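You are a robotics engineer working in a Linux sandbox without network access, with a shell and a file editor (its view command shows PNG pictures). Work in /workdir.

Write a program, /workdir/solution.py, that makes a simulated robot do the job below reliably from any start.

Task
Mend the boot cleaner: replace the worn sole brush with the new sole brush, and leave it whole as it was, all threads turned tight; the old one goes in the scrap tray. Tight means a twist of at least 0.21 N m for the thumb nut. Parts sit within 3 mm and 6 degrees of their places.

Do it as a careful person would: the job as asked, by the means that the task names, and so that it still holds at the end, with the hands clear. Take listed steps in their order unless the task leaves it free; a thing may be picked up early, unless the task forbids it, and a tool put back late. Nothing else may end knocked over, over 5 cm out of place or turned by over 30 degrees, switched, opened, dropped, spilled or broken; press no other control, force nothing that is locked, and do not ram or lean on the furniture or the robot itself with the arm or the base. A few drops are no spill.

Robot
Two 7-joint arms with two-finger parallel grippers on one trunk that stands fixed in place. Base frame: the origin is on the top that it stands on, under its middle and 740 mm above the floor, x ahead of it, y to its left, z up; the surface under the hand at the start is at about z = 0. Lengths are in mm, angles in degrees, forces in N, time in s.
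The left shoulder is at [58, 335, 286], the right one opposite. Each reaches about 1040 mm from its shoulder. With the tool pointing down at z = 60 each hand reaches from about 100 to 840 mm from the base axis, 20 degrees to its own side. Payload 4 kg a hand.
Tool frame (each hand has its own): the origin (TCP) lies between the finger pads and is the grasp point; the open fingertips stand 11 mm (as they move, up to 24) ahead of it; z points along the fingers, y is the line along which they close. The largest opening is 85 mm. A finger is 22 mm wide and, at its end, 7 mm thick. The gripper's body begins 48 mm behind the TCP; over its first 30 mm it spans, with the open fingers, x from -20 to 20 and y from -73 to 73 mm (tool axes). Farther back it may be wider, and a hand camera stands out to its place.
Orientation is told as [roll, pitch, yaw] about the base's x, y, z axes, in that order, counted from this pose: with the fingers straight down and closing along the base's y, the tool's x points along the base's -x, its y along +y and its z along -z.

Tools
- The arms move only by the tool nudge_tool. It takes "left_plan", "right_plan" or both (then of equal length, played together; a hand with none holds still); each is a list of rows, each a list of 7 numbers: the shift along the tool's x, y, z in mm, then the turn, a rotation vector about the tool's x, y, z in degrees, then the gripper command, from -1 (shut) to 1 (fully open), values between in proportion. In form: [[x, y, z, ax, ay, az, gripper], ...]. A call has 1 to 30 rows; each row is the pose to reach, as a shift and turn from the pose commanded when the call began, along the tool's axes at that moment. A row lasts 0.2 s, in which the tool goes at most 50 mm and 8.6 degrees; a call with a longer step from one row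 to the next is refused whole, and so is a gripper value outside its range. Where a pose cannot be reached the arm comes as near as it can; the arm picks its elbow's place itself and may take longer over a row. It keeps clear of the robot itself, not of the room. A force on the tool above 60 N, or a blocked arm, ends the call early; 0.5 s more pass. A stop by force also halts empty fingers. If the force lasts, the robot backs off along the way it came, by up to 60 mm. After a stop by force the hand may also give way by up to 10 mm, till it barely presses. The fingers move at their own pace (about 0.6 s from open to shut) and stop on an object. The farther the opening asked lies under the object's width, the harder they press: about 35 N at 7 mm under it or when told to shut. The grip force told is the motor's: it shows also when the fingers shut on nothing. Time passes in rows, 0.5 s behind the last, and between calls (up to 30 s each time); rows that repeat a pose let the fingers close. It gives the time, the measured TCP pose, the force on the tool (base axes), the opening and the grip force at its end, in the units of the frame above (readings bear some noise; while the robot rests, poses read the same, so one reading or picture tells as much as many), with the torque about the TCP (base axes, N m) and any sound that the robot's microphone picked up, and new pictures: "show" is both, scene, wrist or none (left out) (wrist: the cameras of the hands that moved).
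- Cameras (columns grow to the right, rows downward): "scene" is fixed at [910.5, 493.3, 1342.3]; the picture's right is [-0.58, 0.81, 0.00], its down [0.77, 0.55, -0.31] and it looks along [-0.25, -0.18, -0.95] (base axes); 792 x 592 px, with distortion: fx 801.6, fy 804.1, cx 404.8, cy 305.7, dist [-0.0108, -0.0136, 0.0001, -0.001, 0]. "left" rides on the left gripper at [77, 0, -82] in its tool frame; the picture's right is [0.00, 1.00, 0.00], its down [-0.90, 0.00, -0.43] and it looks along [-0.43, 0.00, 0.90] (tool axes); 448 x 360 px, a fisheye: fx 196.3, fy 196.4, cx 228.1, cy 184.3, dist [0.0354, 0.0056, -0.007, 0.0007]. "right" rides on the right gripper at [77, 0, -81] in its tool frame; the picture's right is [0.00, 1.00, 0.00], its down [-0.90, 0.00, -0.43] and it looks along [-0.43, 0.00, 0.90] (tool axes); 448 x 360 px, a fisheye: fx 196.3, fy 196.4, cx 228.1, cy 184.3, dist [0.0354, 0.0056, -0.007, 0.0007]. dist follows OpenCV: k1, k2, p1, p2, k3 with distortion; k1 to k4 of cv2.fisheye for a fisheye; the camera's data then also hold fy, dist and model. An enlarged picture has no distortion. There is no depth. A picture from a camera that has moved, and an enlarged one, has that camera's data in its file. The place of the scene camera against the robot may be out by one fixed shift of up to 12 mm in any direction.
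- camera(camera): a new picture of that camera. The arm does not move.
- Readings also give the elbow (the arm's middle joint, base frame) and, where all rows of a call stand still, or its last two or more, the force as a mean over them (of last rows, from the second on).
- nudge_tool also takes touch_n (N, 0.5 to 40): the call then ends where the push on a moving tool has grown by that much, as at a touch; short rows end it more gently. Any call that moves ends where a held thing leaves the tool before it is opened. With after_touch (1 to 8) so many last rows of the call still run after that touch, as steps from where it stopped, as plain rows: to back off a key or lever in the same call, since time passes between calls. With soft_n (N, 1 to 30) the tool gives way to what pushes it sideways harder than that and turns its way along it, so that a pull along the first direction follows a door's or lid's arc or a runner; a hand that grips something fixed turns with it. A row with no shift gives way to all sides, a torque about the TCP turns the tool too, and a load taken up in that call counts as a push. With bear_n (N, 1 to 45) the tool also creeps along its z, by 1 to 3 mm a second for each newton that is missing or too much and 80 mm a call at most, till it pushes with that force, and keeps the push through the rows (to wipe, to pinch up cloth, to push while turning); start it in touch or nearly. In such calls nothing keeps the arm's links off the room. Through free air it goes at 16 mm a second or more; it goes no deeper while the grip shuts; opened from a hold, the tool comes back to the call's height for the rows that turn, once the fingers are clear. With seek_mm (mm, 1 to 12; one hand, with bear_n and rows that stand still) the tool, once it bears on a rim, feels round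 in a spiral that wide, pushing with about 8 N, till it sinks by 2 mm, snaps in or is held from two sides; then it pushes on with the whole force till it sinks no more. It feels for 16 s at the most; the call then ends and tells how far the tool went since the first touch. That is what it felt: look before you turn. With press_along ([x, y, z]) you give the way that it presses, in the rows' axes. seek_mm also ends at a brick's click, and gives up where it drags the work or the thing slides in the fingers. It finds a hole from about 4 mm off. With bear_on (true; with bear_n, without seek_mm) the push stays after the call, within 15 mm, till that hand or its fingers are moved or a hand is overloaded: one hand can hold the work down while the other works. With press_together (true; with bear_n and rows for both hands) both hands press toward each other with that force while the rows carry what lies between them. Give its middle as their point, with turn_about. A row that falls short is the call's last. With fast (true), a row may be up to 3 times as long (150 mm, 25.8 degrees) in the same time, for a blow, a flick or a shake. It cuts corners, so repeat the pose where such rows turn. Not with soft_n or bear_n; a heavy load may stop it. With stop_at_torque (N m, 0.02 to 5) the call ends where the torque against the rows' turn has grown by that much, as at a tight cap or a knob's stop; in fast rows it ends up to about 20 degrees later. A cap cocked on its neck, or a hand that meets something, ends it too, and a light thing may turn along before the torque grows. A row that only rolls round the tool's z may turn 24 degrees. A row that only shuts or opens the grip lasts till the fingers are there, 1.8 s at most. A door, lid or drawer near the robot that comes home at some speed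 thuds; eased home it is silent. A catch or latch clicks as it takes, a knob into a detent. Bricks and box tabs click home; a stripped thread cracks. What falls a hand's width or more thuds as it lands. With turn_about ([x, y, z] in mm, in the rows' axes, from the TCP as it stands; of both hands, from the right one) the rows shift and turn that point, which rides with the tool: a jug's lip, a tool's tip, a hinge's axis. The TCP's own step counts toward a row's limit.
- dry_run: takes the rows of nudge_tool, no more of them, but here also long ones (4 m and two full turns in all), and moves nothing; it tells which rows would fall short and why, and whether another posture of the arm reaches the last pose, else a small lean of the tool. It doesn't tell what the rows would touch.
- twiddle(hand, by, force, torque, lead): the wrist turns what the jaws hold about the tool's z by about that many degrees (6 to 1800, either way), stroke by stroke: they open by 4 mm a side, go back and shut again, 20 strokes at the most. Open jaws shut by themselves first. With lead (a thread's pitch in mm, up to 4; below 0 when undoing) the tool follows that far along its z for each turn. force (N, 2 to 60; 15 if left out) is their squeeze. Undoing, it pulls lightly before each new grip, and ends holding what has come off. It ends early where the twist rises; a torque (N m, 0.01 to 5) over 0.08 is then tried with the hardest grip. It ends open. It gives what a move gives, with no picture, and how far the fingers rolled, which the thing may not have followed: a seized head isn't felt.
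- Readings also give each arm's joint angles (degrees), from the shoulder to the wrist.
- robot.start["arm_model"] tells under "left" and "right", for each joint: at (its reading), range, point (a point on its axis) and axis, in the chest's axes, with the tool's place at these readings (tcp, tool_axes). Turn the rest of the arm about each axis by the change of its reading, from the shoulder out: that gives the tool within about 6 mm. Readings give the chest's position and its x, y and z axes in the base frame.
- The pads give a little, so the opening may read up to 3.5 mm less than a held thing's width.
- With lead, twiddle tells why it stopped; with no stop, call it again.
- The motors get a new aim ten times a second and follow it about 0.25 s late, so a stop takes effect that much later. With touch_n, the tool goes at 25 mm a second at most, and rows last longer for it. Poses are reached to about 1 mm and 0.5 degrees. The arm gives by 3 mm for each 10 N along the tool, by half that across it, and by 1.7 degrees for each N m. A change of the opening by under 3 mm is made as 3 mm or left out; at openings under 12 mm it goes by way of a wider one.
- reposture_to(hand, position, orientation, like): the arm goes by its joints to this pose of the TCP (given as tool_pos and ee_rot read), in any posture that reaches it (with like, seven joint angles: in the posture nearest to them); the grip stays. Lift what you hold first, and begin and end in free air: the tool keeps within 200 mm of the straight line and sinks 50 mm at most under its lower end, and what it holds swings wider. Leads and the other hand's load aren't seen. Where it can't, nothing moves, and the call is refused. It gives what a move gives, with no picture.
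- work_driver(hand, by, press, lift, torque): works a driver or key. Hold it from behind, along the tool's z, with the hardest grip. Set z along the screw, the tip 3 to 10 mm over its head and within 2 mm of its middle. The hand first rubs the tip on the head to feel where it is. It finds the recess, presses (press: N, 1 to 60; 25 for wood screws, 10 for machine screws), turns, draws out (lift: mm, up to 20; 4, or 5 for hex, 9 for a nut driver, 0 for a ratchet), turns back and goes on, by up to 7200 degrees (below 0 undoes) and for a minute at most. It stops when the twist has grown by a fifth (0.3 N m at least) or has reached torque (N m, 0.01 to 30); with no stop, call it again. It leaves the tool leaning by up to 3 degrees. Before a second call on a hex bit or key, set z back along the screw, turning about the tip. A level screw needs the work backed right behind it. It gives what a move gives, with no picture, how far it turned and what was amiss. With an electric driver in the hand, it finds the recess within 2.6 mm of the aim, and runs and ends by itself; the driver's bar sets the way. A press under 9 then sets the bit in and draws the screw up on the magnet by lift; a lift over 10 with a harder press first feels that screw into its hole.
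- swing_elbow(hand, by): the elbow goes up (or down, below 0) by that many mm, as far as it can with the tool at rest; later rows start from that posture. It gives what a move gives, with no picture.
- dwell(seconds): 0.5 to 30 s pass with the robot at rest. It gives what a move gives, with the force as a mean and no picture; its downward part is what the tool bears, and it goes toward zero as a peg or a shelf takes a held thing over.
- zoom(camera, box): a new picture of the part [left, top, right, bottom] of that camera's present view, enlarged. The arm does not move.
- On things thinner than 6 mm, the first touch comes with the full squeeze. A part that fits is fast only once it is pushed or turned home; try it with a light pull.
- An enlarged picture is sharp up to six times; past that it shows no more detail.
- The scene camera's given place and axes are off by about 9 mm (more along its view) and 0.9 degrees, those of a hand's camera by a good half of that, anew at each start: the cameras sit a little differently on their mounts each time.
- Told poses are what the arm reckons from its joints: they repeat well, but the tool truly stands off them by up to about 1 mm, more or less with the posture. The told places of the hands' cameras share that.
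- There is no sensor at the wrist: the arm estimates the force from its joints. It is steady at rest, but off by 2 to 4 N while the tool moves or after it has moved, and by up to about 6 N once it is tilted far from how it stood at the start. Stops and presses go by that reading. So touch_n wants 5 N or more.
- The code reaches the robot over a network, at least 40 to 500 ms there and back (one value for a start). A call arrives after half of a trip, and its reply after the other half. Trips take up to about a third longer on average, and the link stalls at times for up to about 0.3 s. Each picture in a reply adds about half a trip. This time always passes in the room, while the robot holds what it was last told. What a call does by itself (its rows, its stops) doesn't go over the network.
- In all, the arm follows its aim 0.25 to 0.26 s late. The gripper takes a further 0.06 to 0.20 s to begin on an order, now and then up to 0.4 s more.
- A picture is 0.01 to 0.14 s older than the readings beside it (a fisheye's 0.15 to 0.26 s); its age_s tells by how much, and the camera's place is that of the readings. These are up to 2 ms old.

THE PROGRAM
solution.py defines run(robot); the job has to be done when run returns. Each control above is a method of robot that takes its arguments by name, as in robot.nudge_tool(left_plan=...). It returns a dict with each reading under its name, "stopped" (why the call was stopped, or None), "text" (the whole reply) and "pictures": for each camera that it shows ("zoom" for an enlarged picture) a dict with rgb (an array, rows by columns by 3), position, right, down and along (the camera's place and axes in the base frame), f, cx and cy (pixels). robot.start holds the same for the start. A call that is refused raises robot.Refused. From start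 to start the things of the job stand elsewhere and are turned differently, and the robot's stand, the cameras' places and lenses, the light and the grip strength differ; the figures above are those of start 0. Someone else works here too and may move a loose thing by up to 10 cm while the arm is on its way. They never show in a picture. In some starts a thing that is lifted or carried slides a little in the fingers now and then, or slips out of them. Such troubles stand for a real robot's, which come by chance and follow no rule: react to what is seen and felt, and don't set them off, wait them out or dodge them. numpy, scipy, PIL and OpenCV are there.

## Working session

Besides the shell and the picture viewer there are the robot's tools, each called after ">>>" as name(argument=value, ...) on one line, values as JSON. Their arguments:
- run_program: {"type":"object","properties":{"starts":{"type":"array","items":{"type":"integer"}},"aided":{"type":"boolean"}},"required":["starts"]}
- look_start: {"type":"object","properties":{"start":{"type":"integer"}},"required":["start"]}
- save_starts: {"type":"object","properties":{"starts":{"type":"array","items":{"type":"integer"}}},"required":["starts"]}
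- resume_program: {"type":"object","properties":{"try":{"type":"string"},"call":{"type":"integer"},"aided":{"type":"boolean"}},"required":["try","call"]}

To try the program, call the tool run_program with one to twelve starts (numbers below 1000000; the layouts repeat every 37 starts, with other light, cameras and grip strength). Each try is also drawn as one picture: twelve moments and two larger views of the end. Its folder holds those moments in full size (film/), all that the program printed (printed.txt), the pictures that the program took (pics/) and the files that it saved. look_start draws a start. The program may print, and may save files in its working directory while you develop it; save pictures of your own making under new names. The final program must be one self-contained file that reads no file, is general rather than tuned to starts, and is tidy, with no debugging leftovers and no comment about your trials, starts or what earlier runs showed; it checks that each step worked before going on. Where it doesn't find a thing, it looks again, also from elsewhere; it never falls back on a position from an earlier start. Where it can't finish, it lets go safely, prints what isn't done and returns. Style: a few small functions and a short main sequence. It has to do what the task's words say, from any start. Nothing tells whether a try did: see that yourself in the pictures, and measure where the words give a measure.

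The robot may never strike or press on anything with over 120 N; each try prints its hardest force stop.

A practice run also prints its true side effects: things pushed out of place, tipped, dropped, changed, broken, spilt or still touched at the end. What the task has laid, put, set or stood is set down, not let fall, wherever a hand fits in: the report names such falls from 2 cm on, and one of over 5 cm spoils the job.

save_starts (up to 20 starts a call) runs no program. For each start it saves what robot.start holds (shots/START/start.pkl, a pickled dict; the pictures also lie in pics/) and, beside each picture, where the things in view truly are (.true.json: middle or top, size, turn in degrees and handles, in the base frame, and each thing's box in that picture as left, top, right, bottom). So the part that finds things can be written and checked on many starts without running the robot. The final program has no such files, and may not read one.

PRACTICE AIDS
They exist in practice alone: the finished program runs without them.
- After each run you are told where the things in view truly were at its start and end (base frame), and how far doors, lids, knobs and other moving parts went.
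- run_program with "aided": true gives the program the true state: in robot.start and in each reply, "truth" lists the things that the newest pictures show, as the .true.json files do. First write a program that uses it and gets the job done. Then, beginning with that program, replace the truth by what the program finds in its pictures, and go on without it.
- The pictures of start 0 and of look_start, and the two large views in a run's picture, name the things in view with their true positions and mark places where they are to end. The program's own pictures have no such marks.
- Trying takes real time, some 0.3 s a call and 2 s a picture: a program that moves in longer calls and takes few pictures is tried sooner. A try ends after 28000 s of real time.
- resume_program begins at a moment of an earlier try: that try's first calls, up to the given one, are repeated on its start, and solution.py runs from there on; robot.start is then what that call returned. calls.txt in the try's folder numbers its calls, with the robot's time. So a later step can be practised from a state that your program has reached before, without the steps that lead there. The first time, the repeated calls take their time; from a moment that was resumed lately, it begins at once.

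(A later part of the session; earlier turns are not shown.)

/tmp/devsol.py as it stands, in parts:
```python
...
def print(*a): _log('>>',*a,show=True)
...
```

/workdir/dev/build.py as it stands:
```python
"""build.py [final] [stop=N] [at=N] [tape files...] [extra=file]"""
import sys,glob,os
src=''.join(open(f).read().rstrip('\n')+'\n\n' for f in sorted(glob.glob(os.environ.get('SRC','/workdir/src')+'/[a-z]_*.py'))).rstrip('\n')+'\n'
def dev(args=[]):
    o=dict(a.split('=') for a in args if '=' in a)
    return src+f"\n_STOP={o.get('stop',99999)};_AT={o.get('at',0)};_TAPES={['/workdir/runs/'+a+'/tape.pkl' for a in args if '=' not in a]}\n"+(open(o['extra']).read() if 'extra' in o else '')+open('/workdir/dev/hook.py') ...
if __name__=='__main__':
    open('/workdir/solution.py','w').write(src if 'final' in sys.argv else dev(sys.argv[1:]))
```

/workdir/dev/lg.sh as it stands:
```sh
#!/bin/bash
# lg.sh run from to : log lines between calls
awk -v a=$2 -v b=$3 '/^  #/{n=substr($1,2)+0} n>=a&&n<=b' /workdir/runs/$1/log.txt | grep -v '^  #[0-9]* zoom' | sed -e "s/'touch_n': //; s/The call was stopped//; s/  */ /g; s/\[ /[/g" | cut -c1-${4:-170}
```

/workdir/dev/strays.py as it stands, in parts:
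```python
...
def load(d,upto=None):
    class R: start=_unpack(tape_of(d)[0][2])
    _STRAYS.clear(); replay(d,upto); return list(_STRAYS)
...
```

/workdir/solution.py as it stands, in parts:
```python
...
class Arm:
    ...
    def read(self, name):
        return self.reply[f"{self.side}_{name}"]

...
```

```bash
cd /workdir && bash dev/lg.sh 044_start1010 66 100 190; bash dev/lg.sh 043_start1010 26 55 130 | grep -v "^ fit"
```

```text
 #66 l 1 {15} t217.2 p[595.4 240.1 217.6] r[0.2 0.1 -176.5] F[1.3 -1.7 -1.5] Tz-0.15 o48.4/0.1 q3,7 1,-12 
recover thumb nut
sits thumb nut
locate base
 #67 l 8 t235.5 p[592.2 254.7 227.3] r[0.2 0. -175. ] F[0.9 -1. -1.7] Tz-0.05 o48.4/0.1 q3,7 2,-12 
 fit#68 BASE [492.3 244.2 0. 5.7 0. 0. ] share 1.00
 fit#69 NUT [591.6 254.5 117. -174.3 0. 0. ] share 0.66
take_off thumb nut
locate base
 #70 l 9 t239.0 p[592.6 254.5 217. ] r[0.1 0.1 172. ] F[0.5 -0.3 0.5] Tz-0.05 o44.4/0.1 q3,7 -1,-0 
 fit#71 BASE [492.1 244.1 0. 5.8 0. 0. ] share 0.99
 #72 l 21 t244.4 p[593.5 254.6 169.4] r[0.1 0. 45.9] F[1.1 -0.4 -0.1] Tz-0.13 o44.4/0.1 q3,7 -32,109 
 #73 l 3 t245.7 p[593.5 254.8 169.8] r[0. 0. 46.] F[1.3 0. 0.9] Tz-0.12 o44.4/0.0 q3,7 -32,109 
 #74 l 1 {6.0} t247.5 p[592.8 255. 143.2] r[0. 0. 46.] F[-0.1 -0.4 1.3] Tz-0.1 o44.4/0.1 q3,7 -31,108 
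 #75 l 19 t252.7 p[593.2 255.3 144.9] r[0. 0.1 -62.4] F[1.6 1.6 -0.8] Tz-0.4 o28.8/38.1 q3,7 34,-106 
 #76 l 19 t257.6 p[593.1 255.6 144.7] r[-0.1 0. 45.9] F[0.1 -0.5 -0.6] Tz-0.08 o44.4/0.0 q3,7 -31,109 
 #77 l 1 t259.1 p[593.1 254.6 144.9] r[-0.2 -0.1 45.8] F[1. -0.7 -0.8] Tz-0.09 o48.4/0.0 q3,7 -31,109 
 #78 l 1 {15} t261.0 p[592.8 254.3 176.1] r[-0.2 -0.1 45.8] F[1.4 -0.8 -2. ] Tz-0.18 o48.4/0.1 q3,7 -32,110 
move thumb nut
pick thumb nut
locate base
 #79 l 21 t266.2 p[593.2 254.7 212.3] r[0.2 0.2 178.4] F[0.2 -0.9 -0.9] Tz-0.07 o54.4/0.1 q3,7 1,-6 
 #80 l 5 t267.9 p[592.9 255.3 214.1] r[0.2 0.1 -174.5] F[-0.4 -0.2 -0.7] Tz-0.12 o54.4/0.1 q3,7 2,-12 
 fit#81 BASE [492. 244.2 0. 5.8 0. 0. ] share 1.00
 #82 l 9 t270.8 p[592.4 254.5 168.2] r[0.2 0.1 -174.5] F[0.4 -1.2 0.3] Tz0.14 o54.4/0.0 q3,7 2,-12 
 #83 l 1 {6.0} t272.5 p[592.6 254.3 143.6] r[0.2 0.1 -174.5] F[1.4 -1. 1. ] Tz0.11 o54.4/0.0 q3,7 2,-12 
 #84 l 1 t273.8 p[592.2 255.9 144.8] r[0. 0.1 -174.4] F[1. 0.7 0.9] Tz0.0 o29.6/38.4 q3,7 2,-12 
 #85 l 5 {7} t275.4 p[592.3 255.5 145.2] r[0.1 0.2 -174.5] F[0.9 0.4 0.6] Tz-0.02 o29.6/38.5 q3,7 2,-12 ['STOP4 touch']
 #86 l 1 {12} t276.3 p[592.4 255.4 144.9] r[0. 0.1 -174.4] F[-0.8 2.2 2.7] Tz-0.03 o29.6/38.9 q3,7 2,-12 
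>> the thumb nut does not come free; trying again
 #87 l 1 t277.4 p[593. 253.8 143.9] r[0. 0.1 -174.4] F[0.5 -0.4 0.2] Tz-0.03 o48.8/0.1 q3,7 2,-12 
 #88 l 1 {15} t279.4 p[592.6 253.7 173.8] r[0. 0.2 -174.4] F[-0.3 -2.5 -0.5] Tz-0.15 o48.8/0.1 q3,7 2,-12 
take_off thumb nut
locate base
 #89 l 9 t282.1 p[592.1 254.8 217.1] r[-0.1 0.3 172.1] F[1.3 -2.1 -1. ] Tz-0.13 o43.6/0.0 q3,7 -1,-0 
 fit#90 BASE [492.1 244.1 0. 5.8 0. 0. ] share 0.97
 #91 l 21 t287.4 p[593.7 254.4 169.9] r[-0.1 -0.2 45.8] F[0.4 -0.5 -0.2] Tz-0.07 o43.6/0.0 q3,7 -32,109 
 #92 l 3 t288.8 p[593.6 254.4 170. ] r[-0.1 -0.2 45.9] F[0.2 -0.8 -0.3] Tz-0.07 o43.6/0.1 q3,7 -32,109 
 #93 l 1 {6.0} t290.5 p[593.1 254.2 143.3] r[-0.1 -0.1 45.9] F[0.2 0.1 0.5] Tz-0.03 o43.6/0.1 q3,7 -31,108 
 #94 l 19 t295.6 p[593.2 255.8 145. ] r[0.1 0.4 -61.7] F[-1.1 2.4 -1.9] Tz-0.02 o30.0/38.8 q3,7 35,-107 
 #95 l 19 t301.7 p[593.7 254.8 144.8] r[0. -0.2 45.9] F[0.6 0.1 0.7] Tz0.05 o44.0/0.0 q3,7 -32,108 
 #96 l 1 t302.8 p[593.2 254.3 144.6] r[-0.3 -0.2 45.8] F[1.2 -0.2 -0.1] Tz-0.02 o48.0/0.0 q3,7 -32,108 
 #97 l 1 {15} t304.8 p[593.4 254. 175.5] r[-0.3 -0.2 45.8] F[0.1 -0.8 -1.6] Tz-0.02 o48.0/0.1 q3,7 -33,109 
move thumb nut
pick thumb nut
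locate base
 #98 l 21 t309.9 p[592.9 254.3 212.2] r[0. 0.1 178.6] F[1. -0.2 -0.3] Tz-0.07 o54.0/0.0 q3,7 -1,-7 
 #99 l 5 t311.7 p[593.7 254.2 214.3] r[0. 0. -174.3] F[-0.7 -0.3 -0.3] Tz-0.07 o54.0/0.1 q3,7 1,-13 
 fit#100 BASE [492.4 244.1 0. 5.8 0. 0. ] share 1.00
calls 100 time 311.7 cpu 17
 #26 l 15 t64.6 p[599.8 229. 316. ] r[-0.1 0.2 79.1] F[0.2 -0.3 -0.7] Tz-0.1 o85.2/0.0 q3,7 -28,80 
 calib [0.46, 1.55, -0.04, 0.45, 0.18, 0.69] [492. 243.9 0. 5.7 0. 0. ] 0.18
take_off thumb nut
locate base
 #28 l 20 t80.9 p[592.7 253.8 209.7] r[-0.2 -0.1 171.8] F[0.3 -0.8 0.2] Tz-0.07 o43.6/0.1 q3,7 -8,-4 
 #30 l 21 t86.2 p[593. 254.3 161.8] r[-0.1 0. 45.9] F[0.9 -1. -0.6] Tz-0.04 o43.6/0.1 q3,7 -38,106 
 #31 l 3 t87.5 p[592.7 254.5 162. ] r[-0.1 0. 46. ] F[0.8 -0.8 -0.6] Tz-0.03 o43.6/0.2 q3,7 -38,106 
 #32 l swing_elbow {'by': 200} t89.6 p[593. 254.6 162. ] r[-0.1 0. 46. ] F[1.1 -1.1 0.1] Tz-0.05 o43.6/0.0 q3,7 -4,124 ['left hand
 #33 l 1 {6.0} t91.4 p[592.5 254.6 135.8] r[-0.1 0. 46. ] F[0.1 -0.4 0.8] Tz0.04 o43.6/0.1 q3,7 -4,124 
 #34 l 19 t96.6 p[592.7 256.4 136.9] r[0.1 0. -61.8] F[1.5 3.6 -0.5] Tz-0.03 o29.2/38.9 q3,7 61,-92 
 #35 l 19 t101.8 p[593. 254.9 136.6] r[-0.2 -0.1 45.9] F[-0.2 0. 0.4] Tz-0.2 o44.4/0.2 q3,7 -29,110 
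 #36 l 19 t106.8 p[592.9 256.3 137.6] r[0. -0.1 -61.8] F[0.2 2.2 0.1] Tz0.0 o30.0/38.6 q3,7 39,-104 
 #37 l 19 t111.8 p[592.6 255.2 137.9] r[-0.1 0. 45.7] F[-0.3 -0.5 -0.5] Tz-0.13 o44.0/0.1 q3,7 -32,108 
 #38 l 19 t116.9 p[592.5 256.4 139.3] r[0.1 0. -61.7] F[0.4 1.9 -0.1] Tz-0.06 o29.2/38.8 q3,7 34,-107 
 #39 l 19 t121.8 p[592.2 254.9 138.8] r[-0.2 -0.2 45.7] F[0.5 -0.1 -0.4] Tz-0.14 o44.4/0.1 q3,7 -31,108 
 #40 l 19 t126.9 p[592.5 256.5 139.5] r[0.1 0.1 -61.8] F[0.4 2.9 -0.6] Tz-0.06 o29.6/38.9 q3,7 34,-107 
 #41 l 19 t131.8 p[592.7 255. 139.7] r[-0.3 0.2 45.8] F[2.1 -0.9 0.4] Tz0.0 o43.6/0.1 q3,7 -31,109 
 #42 l 19 t136.9 p[592.9 255.9 140. ] r[0.1 0.1 -61.9] F[-1.2 3. -0.4] Tz-0.06 o29.6/39.1 q3,7 34,-107 
 #43 l 19 t142.0 p[592.8 254.8 140.7] r[0.2 -0.1 45.7] F[-0.2 -0.3 -0.5] Tz-0.08 o43.6/0.0 q3,7 -31,108 
 #44 l 19 t147.2 p[592.9 256. 141.4] r[0.1 0.1 -61.9] F[-0.5 2.9 0.8] Tz-0.06 o29.2/39.1 q3,7 35,-106 
 #45 l 19 t153.2 p[592.7 254.9 141.6] r[0.1 -0.1 45.6] F[0.9 -0.6 -0.4] Tz-0.07 o44.4/0.1 q3,7 -32,108 
 #46 l 19 t158.4 p[592.9 256. 142.4] r[0.1 0.1 -61.9] F[-0.3 2.7 -1.4] Tz-0.1 o30.0/38.9 q3,7 34,-107 
 #47 l 19 t163.3 p[593.1 254.7 142.4] r[-0.2 0. 45.8] F[0.8 -0.1 -0.2] Tz-0.13 o44.0/0.0 q3,7 -32,108 
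 #48 l 19 t168.4 p[592.8 256.4 143.2] r[0. -0.1 -61.9] F[-0.6 2.9 -1.1] Tz-0.25 o29.2/38.8 q3,7 34,-107 
 #49 l 19 t173.3 p[592.4 255. 142.9] r[0.1 -0.2 45.6] F[1.3 -1.1 0. ] Tz-0.02 o44.4/0.0 q3,7 -31,108 
 #50 l 19 t178.4 p[592.7 256.1 144.5] r[0.2 0.1 -61.8] F[0.5 2.1 0.2] Tz0.01 o30.0/38.8 q3,7 34,-107 
 #51 l 19 t183.5 p[593. 254.5 144.2] r[-0.1 0.2 45.5] F[-0.3 -1.7 0.4] Tz-0.12 o44.0/0.1 q3,7 -32,108 
 #52 l 19 t188.7 p[592.6 256.4 144.8] r[-0.2 0. -61.6] F[-0.3 1.6 0.4] Tz-0.04 o29.6/38.5 q3,7 34,-107 
 #53 l 19 t193.6 p[592.6 254.5 144.5] r[-0.2 0.1 45.9] F[0.3 1.3 0.1] Tz-0.21 o44.4/0.1 q3,7 -31,108 
 #54 l 1 t195.0 p[592.6 254.5 144.6] r[-0.2 0.1 46.1] F[0.4 1.3 0.1] Tz-0.22 o48.4/0.1 q3,7 -31,108 
 #55 l 1 {15} t196.9 p[592.5 254.9 175.6] r[-0.2 0.1 46.1] F[0.3 0. -1.5] Tz-0.13 o48.4/0.1 q3,7 -32,109 
move thumb nut
pick thumb nut
locate base
```

```bash
cd /workdir && python3 - <<'E'
import pickle
for d,rng in (('044_start1010',range(27,101)),('043_start1057',range(27,75)),('043_start1057',range(290,390))):
    t=pickle.load(open(f'runs/{d}/tape.pkl','rb')); print(d)
    for n in rng:
        if n<len(t) and t[n][2].get('truth'):
            print(n,t[n][0],[(x['centre'],x['yaw'],x.get('tilt')) for x in t[n][2]['truth'] if x['name']=='thumb nut'])
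E
grep -c "nut does not come free" runs/0[34]*/log.txt | grep -v :0
```

```text
044_start1010
27 zoom [([593.0, 257.0, 117.0], -174.0, 0), ([394.0, 236.0, 117.0], -174.0, 0)]
28 nudge_tool [([593.0, 257.0, 117.0], -174.0, 0), ([394.0, 236.0, 117.0], -174.0, 0)]
29 zoom [([593.0, 257.0, 117.0], -174.0, 0), ([394.0, 236.0, 117.0], -174.0, 0)]
30 nudge_tool [([593.0, 257.0, 117.0], -174.0, 0), ([394.0, 236.0, 117.0], -174.0, 0)]
31 nudge_tool [([593.0, 257.0, 117.0], -174.0, 0), ([394.0, 236.0, 117.0], -174.0, 0)]
32 swing_elbow [([593.0, 257.0, 117.0], -174.0, 0), ([394.0, 236.0, 117.0], -174.0, 0)]
33 nudge_tool [([593.0, 257.0, 117.0], -174.0, 0), ([394.0, 236.0, 117.0], -174.0, 0)]
34 nudge_tool [([593.0, 257.0, 118.0], 74.0, 0), ([394.0, 236.0, 117.0], -174.0, 0)]
35 nudge_tool [([593.0, 257.0, 118.0], 74.0, 0), ([394.0, 236.0, 117.0], -174.0, 0)]
36 nudge_tool [([593.0, 257.0, 119.0], -34.0, 0), ([394.0, 236.0, 117.0], -174.0, 0)]
37 nudge_tool [([593.0, 257.0, 119.0], -34.0, 0), ([394.0, 236.0, 117.0], -174.0, 0)]
38 nudge_tool [([593.0, 257.0, 120.0], -140.0, 0), ([394.0, 236.0, 117.0], -174.0, 0)]
39 nudge_tool [([593.0, 257.0, 120.0], -140.0, 0), ([394.0, 236.0, 117.0], -174.0, 0)]
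40 nudge_tool [([593.0, 257.0, 120.0], 112.0, 0), ([394.0, 236.0, 117.0], -174.0, 0)]
41 nudge_tool [([593.0, 257.0, 120.0], 112.0, 0), ([394.0, 236.0, 117.0], -174.0, 0)]
42 nudge_tool [([593.0, 257.0, 121.0], 5.0, 0), ([394.0, 236.0, 117.0], -174.0, 0)]
43 nudge_tool [([593.0, 257.0, 121.0], 5.0, 0), ([394.0, 236.0, 117.0], -174.0, 0)]
44 nudge_tool [([593.0, 257.0, 122.0], -105.0, 0), ([394.0, 236.0, 117.0], -174.0, 0)]
45 nudge_tool [([593.0, 257.0, 122.0], -104.0, 0), ([394.0, 236.0, 117.0], -174.0, 0)]
46 nudge_tool [([593.0, 257.0, 123.0], 148.0, 0), ([394.0, 236.0, 117.0], -174.0, 0)]
47 nudge_tool [([593.0, 257.0, 123.0], 148.0, 0), ([394.0, 236.0, 117.0], -174.0, 0)]
48 nudge_tool [([593.0, 257.0, 124.0], 41.0, 0), ([394.0, 236.0, 117.0], -174.0, 0)]
49 nudge_tool [([593.0, 257.0, 124.0], 41.0, 0), ([394.0, 236.0, 117.0], -174.0, 0)]
50 nudge_tool [([593.0, 256.0, 125.0], -66.0, 0), ([394.0, 236.0, 117.0], -174.0, 0)]
51 nudge_tool [([593.0, 256.0, 124.0], -67.0, 0), ([394.0, 236.0, 117.0], -174.0, 0)]
52 nudge_tool [([593.0, 256.0, 125.0], -172.0, 0), ([394.0, 236.0, 117.0], -174.0, 0)]
53 nudge_tool [([593.0, 256.0, 124.0], -172.0, 0), ([394.0, 236.0, 117.0], -174.0, 0)]
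54 nudge_tool [([593.0, 256.0, 124.0], -172.0, 0), ([394.0, 236.0, 117.0], -174.0, 0)]
55 nudge_tool [([593.0, 256.0, 124.0], -172.0, 0), ([394.0, 236.0, 117.0], -174.0, 0)]
56 nudge_tool [([593.0, 256.0, 124.0], -172.0, 0), ([394.0, 236.0, 117.0], -174.0, 0)]
57 nudge_tool [([593.0, 256.0, 124.0], -172.0, 0), ([394.0, 236.0, 117.0], -174.0, 0)]
58 zoom [([593.0, 256.0, 124.0], -172.0, 0), ([394.0, 236.0, 117.0], -174.0, 0)]
59 nudge_tool [([593.0, 256.0, 124.0], -172.0, 0), ([394.0, 236.0, 117.0], -174.0, 0)]
60 nudge_tool [([593.0, 256.0, 124.0], -172.0, 0), ([394.0, 236.0, 117.0], -174.0, 0)]
61 nudge_tool [([593.0, 256.0, 124.0], -171.0, 0), ([394.0, 236.0, 117.0], -174.0, 0)]
62 nudge_tool [([593.0, 255.0, 133.0], -171.0, 0), ([394.0, 236.0, 117.0], -174.0, 0)]
63 nudge_tool [([592.0, 255.0, 143.0], -171.0, 0), ([394.0, 236.0, 117.0], -174.0, 0)]
64 nudge_tool [([593.0, 257.0, 124.0], -169.0, 0), ([394.0, 236.0, 117.0], -174.0, 0)]
65 nudge_tool [([593.0, 257.0, 124.0], -169.0, 0), ([394.0, 236.0, 117.0], -174.0, 0)]
66 nudge_tool [([593.0, 257.0, 124.0], -169.0, 0), ([394.0, 236.0, 117.0], -174.0, 0)]
67 nudge_tool [([593.0, 257.0, 124.0], -169.0, 0), ([394.0, 236.0, 117.0], -174.0, 0)]
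68 zoom [([593.0, 257.0, 124.0], -169.0, 0), ([394.0, 236.0, 117.0], -174.0, 0)]
69 zoom [([593.0, 257.0, 124.0], -169.0, 0), ([394.0, 236.0, 117.0], -174.0, 0)]
70 nudge_tool [([593.0, 257.0, 124.0], -169.0, 0), ([394.0, 236.0, 117.0], -174.0, 0)]
71 zoom [([593.0, 257.0, 124.0], -169.0, 0), ([394.0, 236.0, 117.0], -174.0, 0)]
72 nudge_tool [([593.0, 257.0, 124.0], -169.0, 0), ([394.0, 236.0, 117.0], -174.0, 0)]
73 nudge_tool [([593.0, 257.0, 124.0], -169.0, 0), ([394.0, 236.0, 117.0], -174.0, 0)]
74 nudge_tool [([593.0, 257.0, 124.0], -169.0, 0), ([394.0, 236.0, 117.0], -174.0, 0)]
75 nudge_tool [([593.0, 257.0, 124.0], -167.0, 0), ([394.0, 236.0, 117.0], -174.0, 0)]
76 nudge_tool [([593.0, 257.0, 124.0], -167.0, 0), ([394.0, 236.0, 117.0], -174.0, 0)]
77 nudge_tool [([593.0, 257.0, 124.0], -167.0, 0), ([394.0, 236.0, 117.0], -174.0, 0)]
78 nudge_tool [([593.0, 257.0, 124.0], -167.0, 0), ([394.0, 236.0, 117.0], -174.0, 0)]
79 nudge_tool [([593.0, 257.0, 124.0], -167.0, 0), ([394.0, 236.0, 117.0], -174.0, 0)]
80 nudge_tool [([593.0, 257.0, 124.0], -167.0, 0), ([394.0, 236.0, 117.0], -174.0, 0)]
81 zoom [([593.0, 257.0, 124.0], -167.0, 0), ([394.0, 236.0, 117.0], -174.0, 0)]
82 nudge_tool [([593.0, 257.0, 124.0], -167.0, 0), ([394.0, 236.0, 117.0], -174.0, 0)]
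83 nudge_tool [([593.0, 257.0, 124.0], -167.0, 0), ([394.0, 236.0, 117.0], -174.0, 0)]
84 nudge_tool [([593.0, 257.0, 124.0], -167.0, 0), ([394.0, 236.0, 117.0], -174.0, 0)]
85 nudge_tool [([593.0, 256.0, 125.0], -167.0, 1), ([394.0, 236.0, 117.0], -174.0, 0)]
86 nudge_tool [([593.0, 256.0, 125.0], -167.0, 1), ([394.0, 236.0, 117.0], -174.0, 0)]
87 nudge_tool [([593.0, 256.0, 124.0], -167.0, 0), ([394.0, 236.0, 117.0], -174.0, 0)]
88 nudge_tool [([593.0, 256.0, 124.0], -167.0, 0), ([394.0, 236.0, 117.0], -174.0, 0)]
89 nudge_tool [([593.0, 256.0, 124.0], -167.0, 0), ([394.0, 236.0, 117.0], -174.0, 0)]
90 zoom [([593.0, 256.0, 124.0], -167.0, 0), ([394.0, 236.0, 117.0], -174.0, 0)]
91 nudge_tool [([593.0, 256.0, 124.0], -167.0, 0), ([394.0, 236.0, 117.0], -174.0, 0)]
92 nudge_tool [([593.0, 256.0, 124.0], -167.0, 0), ([394.0, 236.0, 117.0], -174.0, 0)]
93 nudge_tool [([593.0, 256.0, 124.0], -167.0, 0), ([394.0, 236.0, 117.0], -174.0, 0)]
94 nudge_tool [([593.0, 256.0, 126.0], 86.0, 1), ([394.0, 236.0, 117.0], -174.0, 0)]
95 nudge_tool [([593.0, 256.0, 124.0], 86.0, 0), ([394.0, 236.0, 117.0], -174.0, 0)]
96 nudge_tool [([593.0, 256.0, 124.0], 86.0, 0), ([394.0, 236.0, 117.0], -174.0, 0)]
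97 nudge_tool [([593.0, 256.0, 124.0], 86.0, 0), ([394.0, 236.0, 117.0], -174.0, 0)]
98 nudge_tool [([593.0, 256.0, 124.0], 86.0, 0), ([394.0, 236.0, 117.0], -174.0, 0)]
99 nudge_tool [([593.0, 256.0, 124.0], 86.0, 0), ([394.0, 236.0, 117.0], -174.0, 0)]
100 zoom [([593.0, 256.0, 124.0], 86.0, 0), ([394.0, 236.0, 117.0], -174.0, 0)]
043_start1057
27 zoom [([585.0, 131.0, 117.0], 174.0, 0), ([387.0, 153.0, 117.0], 174.0, 0)]
28 nudge_tool [([585.0, 131.0, 117.0], 174.0, 0), ([387.0, 153.0, 117.0], 174.0, 0)]
29 zoom [([585.0, 131.0, 117.0], 174.0, 0), ([387.0, 153.0, 117.0], 174.0, 0)]
30 nudge_tool [([585.0, 131.0, 117.0], 174.0, 0), ([387.0, 153.0, 117.0], 174.0, 0)]
31 zoom [([585.0, 131.0, 117.0], 174.0, 0), ([387.0, 153.0, 117.0], 174.0, 0)]
32 nudge_tool [([585.0, 131.0, 117.0], 174.0, 0), ([387.0, 153.0, 117.0], 174.0, 0)]
33 nudge_tool [([585.0, 131.0, 117.0], 174.0, 0), ([387.0, 153.0, 117.0], 174.0, 0)]
34 nudge_tool [([585.0, 131.0, 117.0], 174.0, 0), ([387.0, 153.0, 117.0], 174.0, 0)]
35 nudge_tool [([585.0, 131.0, 118.0], 62.0, 0), ([387.0, 153.0, 117.0], 174.0, 0)]
36 nudge_tool [([585.0, 131.0, 118.0], 62.0, 0), ([387.0, 153.0, 117.0], 174.0, 0)]
37 nudge_tool [([585.0, 131.0, 119.0], -46.0, 0), ([387.0, 153.0, 117.0], 174.0, 0)]
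38 nudge_tool [([585.0, 131.0, 119.0], -45.0, 0), ([387.0, 153.0, 117.0], 174.0, 0)]
39 nudge_tool [([585.0, 131.0, 120.0], -152.0, 0), ([387.0, 153.0, 117.0], 174.0, 0)]
40 nudge_tool [([585.0, 131.0, 120.0], -152.0, 0), ([387.0, 153.0, 117.0], 174.0, 0)]
41 nudge_tool [([585.0, 131.0, 120.0], 100.0, 0), ([387.0, 153.0, 117.0], 174.0, 0)]
42 nudge_tool [([585.0, 131.0, 120.0], 100.0, 0), ([387.0, 153.0, 117.0], 174.0, 0)]
43 nudge_tool [([585.0, 131.0, 121.0], -8.0, 0), ([387.0, 153.0, 117.0], 174.0, 0)]
44 nudge_tool [([585.0, 131.0, 121.0], -8.0, 0), ([387.0, 153.0, 117.0], 174.0, 0)]
45 nudge_tool [([585.0, 131.0, 122.0], -117.0, 0), ([387.0, 153.0, 117.0], 174.0, 0)]
46 nudge_tool [([585.0, 131.0, 122.0], -117.0, 0), ([387.0, 153.0, 117.0], 174.0, 0)]
47 nudge_tool [([585.0, 131.0, 123.0], 135.0, 0), ([387.0, 153.0, 117.0], 174.0, 0)]
48 nudge_tool [([585.0, 131.0, 123.0], 135.0, 0), ([387.0, 153.0, 117.0], 174.0, 0)]
49 nudge_tool [([585.0, 131.0, 124.0], 28.0, 0), ([387.0, 153.0, 117.0], 174.0, 0)]
50 nudge_tool [([585.0, 131.0, 124.0], 28.0, 0), ([387.0, 153.0, 117.0], 174.0, 0)]
51 nudge_tool [([586.0, 131.0, 125.0], -80.0, 0), ([387.0, 153.0, 117.0], 174.0, 0)]
52 nudge_tool [([586.0, 131.0, 124.0], -80.0, 0), ([387.0, 153.0, 117.0], 174.0, 0)]
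53 nudge_tool [([586.0, 131.0, 125.0], 172.0, 0), ([387.0, 153.0, 117.0], 174.0, 0)]
54 nudge_tool [([586.0, 131.0, 124.0], 173.0, 0), ([387.0, 153.0, 117.0], 174.0, 0)]
55 nudge_tool [([586.0, 131.0, 124.0], 173.0, 0), ([387.0, 153.0, 117.0], 174.0, 0)]
56 nudge_tool [([586.0, 131.0, 124.0], 173.0, 0), ([387.0, 153.0, 117.0], 174.0, 0)]
57 nudge_tool [([586.0, 131.0, 124.0], 173.0, 0), ([387.0, 153.0, 117.0], 174.0, 0)]
58 nudge_tool [([586.0, 131.0, 124.0], 173.0, 0), ([387.0, 153.0, 117.0], 174.0, 0)]
59 zoom [([586.0, 131.0, 124.0], 173.0, 0), ([387.0, 153.0, 117.0], 174.0, 0)]
60 nudge_tool [([586.0, 131.0, 124.0], 173.0, 0), ([387.0, 153.0, 117.0], 174.0, 0)]
61 nudge_tool [([586.0, 131.0, 124.0], 173.0, 0), ([387.0, 153.0, 117.0], 174.0, 0)]
62 nudge_tool [([586.0, 131.0, 124.0], 173.0, 0), ([387.0, 153.0, 117.0], 174.0, 0)]
63 nudge_tool [([586.0, 131.0, 132.0], 173.0, 0), ([387.0, 153.0, 117.0], 174.0, 0)]
64 nudge_tool [([585.0, 131.0, 143.0], 173.0, 0), ([387.0, 153.0, 117.0], 174.0, 0)]
65 nudge_tool [([690.0, 150.0, 37.0], 165.0, 0), ([387.0, 153.0, 117.0], 174.0, 0)]
66 zoom [([690.0, 150.0, 37.0], 165.0, 0), ([387.0, 153.0, 117.0], 174.0, 0)]
67 nudge_tool [([691.0, 151.0, 37.0], 165.0, 0), ([387.0, 153.0, 117.0], 174.0, 0)]
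68 nudge_tool [([692.0, 151.0, 16.0], 165.0, 0), ([387.0, 153.0, 117.0], 174.0, 0)]
69 nudge_tool [([691.0, 151.0, 8.0], 165.0, 0), ([387.0, 153.0, 117.0], 174.0, 0)]
70 nudge_tool [([691.0, 151.0, 8.0], 165.0, 0), ([387.0, 153.0, 117.0], 174.0, 0)]
71 nudge_tool [([691.0, 151.0, 8.0], 165.0, 0), ([387.0, 153.0, 117.0], 174.0, 0)]
72 nudge_tool [([691.0, 151.0, 8.0], 165.0, 0), ([387.0, 153.0, 117.0], 174.0, 0)]
73 zoom [([691.0, 151.0, 8.0], 165.0, 0), ([387.0, 153.0, 117.0], 174.0, 0)]
74 nudge_tool [([691.0, 151.0, 8.0], 165.0, 0), ([387.0, 153.0, 117.0], 174.0, 0)]
043_start1057
290 nudge_tool [([691.0, 151.0, 8.0], 165.0, 0), ([251.0, -25.0, 8.0], 78.0, 0)]
291 nudge_tool [([691.0, 151.0, 8.0], 165.0, 0), ([251.0, -25.0, 8.0], 78.0, 0)]
292 nudge_tool [([691.0, 151.0, 8.0], 165.0, 0), ([251.0, -25.0, 8.0], 78.0, 0)]
293 nudge_tool [([691.0, 151.0, 8.0], 165.0, 0), ([251.0, -25.0, 8.0], 78.0, 0)]
294 nudge_tool [([691.0, 151.0, 8.0], 165.0, 0), ([251.0, -25.0, 8.0], 78.0, 0)]
295 nudge_tool [([691.0, 151.0, 8.0], 165.0, 0), ([251.0, -25.0, 8.0], 78.0, 0)]
296 zoom [([691.0, 151.0, 8.0], 165.0, 0), ([251.0, -25.0, 8.0], 78.0, 0)]
297 zoom [([691.0, 151.0, 8.0], 165.0, 0), ([251.0, -25.0, 8.0], 78.0, 0)]
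298 nudge_tool [([691.0, 151.0, 8.0], 165.0, 0), ([251.0, -25.0, 8.0], 78.0, 0)]
299 zoom [([691.0, 151.0, 8.0], 165.0, 0), ([251.0, -25.0, 8.0], 78.0, 0)]
300 nudge_tool [([691.0, 151.0, 8.0], 165.0, 0), ([251.0, -25.0, 8.0], 78.0, 0)]
301 nudge_tool [([691.0, 151.0, 8.0], 165.0, 0), ([251.0, -25.0, 8.0], 78.0, 0)]
302 swing_elbow [([691.0, 151.0, 8.0], 165.0, 0), ([251.0, -25.0, 8.0], 78.0, 0)]
303 zoom [([691.0, 151.0, 8.0], 165.0, 0), ([251.0, -25.0, 8.0], 78.0, 0)]
304 nudge_tool [([691.0, 151.0, 8.0], 165.0, 0), ([251.0, -25.0, 8.0], 78.0, 0)]
305 nudge_tool [([691.0, 151.0, 8.0], 165.0, 0), ([251.0, -25.0, 8.0], 78.0, 0)]
306 nudge_tool [([691.0, 151.0, 8.0], 165.0, 0), ([250.0, -24.0, 8.0], 78.0, 0)]
307 zoom [([691.0, 151.0, 8.0], 165.0, 0), ([250.0, -24.0, 8.0], 78.0, 0)]
308 nudge_tool [([691.0, 151.0, 8.0], 165.0, 0), ([251.0, -24.0, 16.0], 78.0, 0)]
309 nudge_tool [([691.0, 151.0, 8.0], 165.0, 0), ([251.0, -24.0, 23.0], 78.0, 0)]
310 nudge_tool [([691.0, 151.0, 8.0], 165.0, 0), ([376.0, 125.0, 218.0], 162.0, 0)]
311 nudge_tool [([691.0, 151.0, 8.0], 165.0, 0), ([387.0, 153.0, 168.0], 176.0, 0)]
312 zoom [([691.0, 151.0, 8.0], 165.0, 0), ([387.0, 153.0, 168.0], 176.0, 0)]
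313 nudge_tool [([691.0, 151.0, 8.0], 165.0, 0), ([388.0, 153.0, 138.0], 176.0, 0)]
314 nudge_tool [([691.0, 151.0, 8.0], 165.0, 0), ([389.0, 153.0, 132.0], 176.0, 0)]
315 nudge_tool [([691.0, 151.0, 8.0], 165.0, 0), ([388.0, 153.0, 130.0], 176.0, 1)]
316 nudge_tool [([691.0, 151.0, 8.0], 165.0, 0), ([387.0, 153.0, 124.0], 178.0, 0)]
317 nudge_tool [([691.0, 151.0, 8.0], 165.0, 0), ([387.0, 153.0, 124.0], 178.0, 0)]
318 nudge_tool [([691.0, 151.0, 8.0], 165.0, 0), ([387.0, 153.0, 124.0], 178.0, 0)]
319 nudge_tool [([691.0, 151.0, 8.0], 165.0, 0), ([387.0, 153.0, 124.0], 178.0, 0)]
320 nudge_tool [([691.0, 151.0, 8.0], 165.0, 0), ([387.0, 153.0, 124.0], 178.0, 0)]
321 zoom [([691.0, 151.0, 8.0], 165.0, 0), ([387.0, 153.0, 124.0], 178.0, 0)]
322 zoom [([691.0, 151.0, 8.0], 165.0, 0), ([387.0, 153.0, 124.0], 178.0, 0)]
323 nudge_tool [([691.0, 151.0, 8.0], 165.0, 0), ([387.0, 153.0, 124.0], 178.0, 0)]
324 zoom [([691.0, 151.0, 8.0], 165.0, 0), ([387.0, 153.0, 124.0], 178.0, 0)]
325 nudge_tool [([691.0, 151.0, 8.0], 165.0, 0), ([387.0, 153.0, 124.0], 178.0, 0)]
326 nudge_tool [([691.0, 151.0, 8.0], 165.0, 0), ([387.0, 153.0, 124.0], 178.0, 0)]
327 nudge_tool [([691.0, 151.0, 8.0], 165.0, 0), ([387.0, 153.0, 124.0], 178.0, 0)]
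328 nudge_tool [([691.0, 151.0, 8.0], 165.0, 0), ([387.0, 153.0, 124.0], -76.0, 0)]
329 nudge_tool [([691.0, 151.0, 8.0], 165.0, 0), ([387.0, 153.0, 124.0], -76.0, 0)]
330 nudge_tool [([691.0, 151.0, 8.0], 165.0, 0), ([387.0, 153.0, 123.0], 32.0, 0)]
331 nudge_tool [([691.0, 151.0, 8.0], 165.0, 0), ([387.0, 153.0, 123.0], 32.0, 0)]
332 nudge_tool [([691.0, 151.0, 8.0], 165.0, 0), ([387.0, 153.0, 122.0], 140.0, 0)]
333 nudge_tool [([691.0, 151.0, 8.0], 165.0, 0), ([387.0, 153.0, 122.0], 140.0, 0)]
334 nudge_tool [([691.0, 151.0, 8.0], 165.0, 0), ([387.0, 153.0, 121.0], -112.0, 0)]
335 nudge_tool [([691.0, 151.0, 8.0], 165.0, 0), ([387.0, 153.0, 121.0], -112.0, 0)]
336 nudge_tool [([691.0, 151.0, 8.0], 165.0, 0), ([387.0, 153.0, 120.0], -4.0, 0)]
337 nudge_tool [([691.0, 151.0, 8.0], 165.0, 0), ([387.0, 153.0, 120.0], -4.0, 0)]
338 nudge_tool [([691.0, 151.0, 8.0], 165.0, 0), ([387.0, 153.0, 119.0], 103.0, 0)]
339 nudge_tool [([691.0, 151.0, 8.0], 165.0, 0), ([387.0, 153.0, 119.0], 103.0, 0)]
340 nudge_tool [([691.0, 151.0, 8.0], 165.0, 0), ([387.0, 153.0, 118.0], -149.0, 0)]
341 nudge_tool [([691.0, 151.0, 8.0], 165.0, 0), ([387.0, 153.0, 118.0], -149.0, 0)]
342 twiddle [([691.0, 151.0, 8.0], 165.0, 0), ([387.0, 153.0, 117.0], 159.0, 0)]
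343 twiddle [([691.0, 151.0, 8.0], 165.0, 0), ([387.0, 153.0, 117.0], 158.0, 0)]
344 nudge_tool [([691.0, 151.0, 8.0], 165.0, 0), ([387.0, 153.0, 117.0], 158.0, 0)]
345 nudge_tool [([691.0, 151.0, 8.0], 165.0, 0), ([387.0, 153.0, 117.0], 158.0, 0)]
346 nudge_tool [([691.0, 151.0, 8.0], 165.0, 0), ([387.0, 153.0, 117.0], 158.0, 0)]
347 zoom [([691.0, 151.0, 8.0], 165.0, 0), ([387.0, 153.0, 117.0], 158.0, 0)]
348 nudge_tool [([691.0, 151.0, 8.0], 165.0, 0), ([387.0, 153.0, 117.0], 158.0, 0)]
349 zoom [([691.0, 151.0, 8.0], 165.0, 0), ([387.0, 153.0, 117.0], 158.0, 0)]
350 nudge_tool [([691.0, 151.0, 8.0], 165.0, 0), ([387.0, 153.0, 117.0], 158.0, 0)]
351 nudge_tool [([691.0, 151.0, 8.0], 165.0, 0), ([387.0, 153.0, 117.0], 158.0, 0)]
352 nudge_tool [([691.0, 151.0, 8.0], 165.0, 0), ([387.0, 153.0, 117.0], 158.0, 0)]
353 zoom [([691.0, 151.0, 8.0], 165.0, 0), ([387.0, 153.0, 117.0], 158.0, 0)]
354 nudge_tool [([691.0, 151.0, 16.0], 165.0, 0), ([387.0, 153.0, 117.0], 158.0, 0)]
355 nudge_tool [([690.0, 151.0, 23.0], 165.0, 0), ([387.0, 153.0, 117.0], 158.0, 0)]
356 nudge_tool [([585.0, 132.0, 168.0], 173.0, 0), ([387.0, 153.0, 117.0], 158.0, 0)]
357 zoom [([586.0, 132.0, 168.0], 173.0, 0), ([387.0, 153.0, 117.0], 158.0, 0)]
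358 nudge_tool [([586.0, 132.0, 137.0], 173.0, 0), ([387.0, 153.0, 117.0], 158.0, 0)]
359 nudge_tool [([586.0, 132.0, 132.0], 173.0, 0), ([387.0, 153.0, 117.0], 158.0, 0)]
360 nudge_tool [([586.0, 131.0, 124.0], 173.0, 0), ([387.0, 153.0, 117.0], 158.0, 0)]
361 nudge_tool [([586.0, 131.0, 124.0], 173.0, 0), ([387.0, 153.0, 117.0], 158.0, 0)]
362 nudge_tool [([586.0, 131.0, 124.0], 173.0, 0), ([387.0, 153.0, 117.0], 158.0, 0)]
363 nudge_tool [([586.0, 131.0, 124.0], 173.0, 0), ([387.0, 153.0, 117.0], 158.0, 0)]
364 zoom [([586.0, 131.0, 124.0], 173.0, 0), ([387.0, 153.0, 117.0], 158.0, 0)]
365 zoom [([586.0, 131.0, 124.0], 173.0, 0), ([387.0, 153.0, 117.0], 158.0, 0)]
366 nudge_tool [([586.0, 131.0, 124.0], 173.0, 0), ([387.0, 153.0, 117.0], 158.0, 0)]
367 zoom [([586.0, 131.0, 124.0], 173.0, 0), ([387.0, 153.0, 117.0], 158.0, 0)]
368 nudge_tool [([586.0, 131.0, 124.0], 173.0, 0), ([387.0, 153.0, 117.0], 158.0, 0)]
369 nudge_tool [([586.0, 131.0, 124.0], 173.0, 0), ([387.0, 153.0, 117.0], 158.0, 0)]
370 nudge_tool [([586.0, 131.0, 124.0], 173.0, 0), ([387.0, 153.0, 117.0], 158.0, 0)]
371 nudge_tool [([586.0, 131.0, 124.0], -78.0, 0), ([387.0, 153.0, 117.0], 158.0, 0)]
372 nudge_tool [([586.0, 131.0, 124.0], -78.0, 0), ([387.0, 153.0, 117.0], 158.0, 0)]
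373 nudge_tool [([586.0, 131.0, 123.0], 30.0, 0), ([387.0, 153.0, 117.0], 158.0, 0)]
374 nudge_tool [([586.0, 131.0, 123.0], 30.0, 0), ([387.0, 153.0, 117.0], 158.0, 0)]
375 nudge_tool [([586.0, 131.0, 122.0], 138.0, 0), ([387.0, 153.0, 117.0], 158.0, 0)]
376 nudge_tool [([586.0, 131.0, 122.0], 138.0, 0), ([387.0, 153.0, 117.0], 158.0, 0)]
377 nudge_tool [([586.0, 131.0, 121.0], -115.0, 0), ([387.0, 153.0, 117.0], 158.0, 0)]
378 nudge_tool [([586.0, 131.0, 121.0], -115.0, 0), ([387.0, 153.0, 117.0], 158.0, 0)]
379 nudge_tool [([586.0, 131.0, 120.0], -8.0, 0), ([387.0, 153.0, 117.0], 158.0, 0)]
380 nudge_tool [([586.0, 131.0, 120.0], -8.0, 0), ([387.0, 153.0, 117.0], 158.0, 0)]
381 nudge_tool [([586.0, 131.0, 119.0], 100.0, 0), ([387.0, 153.0, 117.0], 158.0, 0)]
382 nudge_tool [([586.0, 131.0, 119.0], 100.0, 0), ([387.0, 153.0, 117.0], 158.0, 0)]
383 nudge_tool [([586.0, 131.0, 118.0], -152.0, 0), ([387.0, 153.0, 117.0], 158.0, 0)]
384 nudge_tool [([586.0, 131.0, 118.0], -152.0, 0), ([387.0, 153.0, 117.0], 158.0, 0)]
385 twiddle [([586.0, 131.0, 117.0], 156.0, 0), ([387.0, 153.0, 117.0], 158.0, 0)]
386 twiddle [([586.0, 131.0, 117.0], 154.0, 0), ([387.0, 153.0, 117.0], 158.0, 0)]
387 nudge_tool [([586.0, 131.0, 117.0], 154.0, 0), ([387.0, 153.0, 117.0], 158.0, 0)]
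388 nudge_tool [([586.0, 131.0, 117.0], 154.0, 0), ([387.0, 153.0, 117.0], 158.0, 0)]
389 nudge_tool [([586.0, 131.0, 117.0], 154.0, 0), ([387.0, 153.0, 117.0], 158.0, 0)]
runs/038_start87/log.txt:2
runs/040_start47/log.txt:2
runs/044_start1010/log.txt:1
```

```bash
cd /workdir && python3 dev/build.py at=66 stop=120 043_start1010
```

```text
(no output)
```

>>> resume_program(try="043_start1010", call=66, aided=true)

```text
start 1010: the program ran to its end; ended at 363 s after 54 calls; force stops 0; side effects: none; picture: runs/045_start1010/film.png
truly, at the start (base frame, mm): boot cleaner base middle [493.0, 246.0, 62.0], turned -174.0 degrees; keeper frame middle [493.0, 246.0, 42.0], turned -174.0 degrees; new sole brush middle [163.0, 114.0, 20.0], turned -111.0 degrees; side brush middle [581.0, 255.0, 71.0], turned -174.0 degrees; side brush middle [405.0, 237.0, 71.0], turned 6.0 degrees; thumb nut middle [593.0, 257.0, 117.0], turned -174.0 degrees; thumb nut middle [394.0, 236.0, 117.0], turned -174.0 degrees; worn sole brush middle [493.0, 246.0, 34.0], turned -174.0 degrees; scrap top [780.0, 275.0, 4.0], turned 180.0 degrees; leaflet middle [463.0, -218.0, 133.0], turned -169.0 degrees
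truly, at the end (base frame, mm): boot cleaner base middle [493.0, 246.0, 62.0], turned -174.0 degrees; keeper frame middle [493.0, 246.0, 42.0], turned -174.0 degrees; new sole brush middle [163.0, 114.0, 20.0], turned -111.0 degrees; side brush middle [581.0, 255.0, 72.0], turned -174.0 degrees; side brush middle [405.0, 237.0, 72.0], turned 6.0 degrees; thumb nut middle [583.0, -14.0, 8.0], turned 48.0 degrees; thumb nut middle [394.0, 236.0, 118.0], turned 78.0 degrees; worn sole brush middle [493.0, 246.0, 34.0], turned -174.0 degrees; scrap top [780.0, 275.0, 4.0], turned 180.0 degrees; scrap tray middle [780.0, 275.0, 15.0], turned 180.0 degrees
>> the thumb nut does not come free; trying again
calls 120 time 362.5 cpu 17
```

```bash
cd /workdir && rm -rf /tmp/src_v15 && cp -r src /tmp/src_v15 && python3 dev/build.py final && cat > dev/lint.py <<'E'
import ast,collections,re
s=open('/workdir/solution.py').read(); t=ast.parse(s)
loads=collections.Counter(n.id for n in ast.walk(t) if isinstance(n,ast.Name) and isinstance(n.ctx,ast.Load))+collections.Counter(n.attr for n in ast.walk(t) if isinstance(n,ast.Attribute) and isinstance(n.ctx,ast.Load))
defs={n.name for n in ast.walk(t) if isinstance(n,(ast.FunctionDef,ast.ClassDef))}|{n.id for n in ast.walk(t) if isinstance(n,ast.Name) and isinstance(n.ctx,ast.Store)}|{n.attr for n in ast.walk(t) if isinstance(n,ast.Attribute) and isinstance(n.ctx,ast.Store)}|{a.asname or a.name for n in ast.walk(t) if isinstance(n,(ast.Import,ast.ImportFrom)) for a in n.names}
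print('unused',[d for d in defs if not loads[d]])
for f in ast.walk(t):
    if isinstance(f,ast.FunctionDef):
        used={n.id for n in ast.walk(f) if isinstance(n,ast.Name) and isinstance(n.ctx,ast.Load)}
        u=[a.arg for a in f.args.args if a.arg not in used]+[n.id for n in ast.walk(f) if isinstance(n,ast.Name) and isinstance(n.ctx,ast.Store) and n.id not in used and n.id!='_']
        if u: print(f.name,u)
print(len(s.split('\n')),'lines; longest',max(map(len,s.split('\n'))),'open(' in s, re.findall('#.*',s))
E
python3 dev/lint.py
```

```text
unused ['run', '_', '__init__']
clear_height ['part']
1327 lines; longest 120 False ['# ---------------------------------------------------------------- poses', "# ---------------------------------------------------------------- the parts' shapes", "# The small parts' convex pieces, and the ways in which they may come to rest: their axis' tilt and the turn about it.", '# ---------------------------------------------------------------- vision', '# ---------------------------------------------------------------- the table', '# ---------------------------------------------------------------- an arm', "# from the other arm's foot", "# the least tilt of the tool's axes takes long rows off course", '# ---------------------------------------------------------------- the job', "# the hand's roll, sideways shift and height", '# ------------------------------------------------------------ moving about', '# a load that slides in the fingers must not hook a post', '# an unsure hold may let it hang lower', "# under the trunk's beam", '# ------------------------------------------------------------ looking', '# ------------------------------------------------------------ planning', '# ------------------------------------------------------------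 handling', "# Bearing on a post's top would pivot the long frame in the fingers, so it is only wiggled.", '# at a second spot, the hold is to blame', '# ------------------------------------------------------------ the nuts']
```

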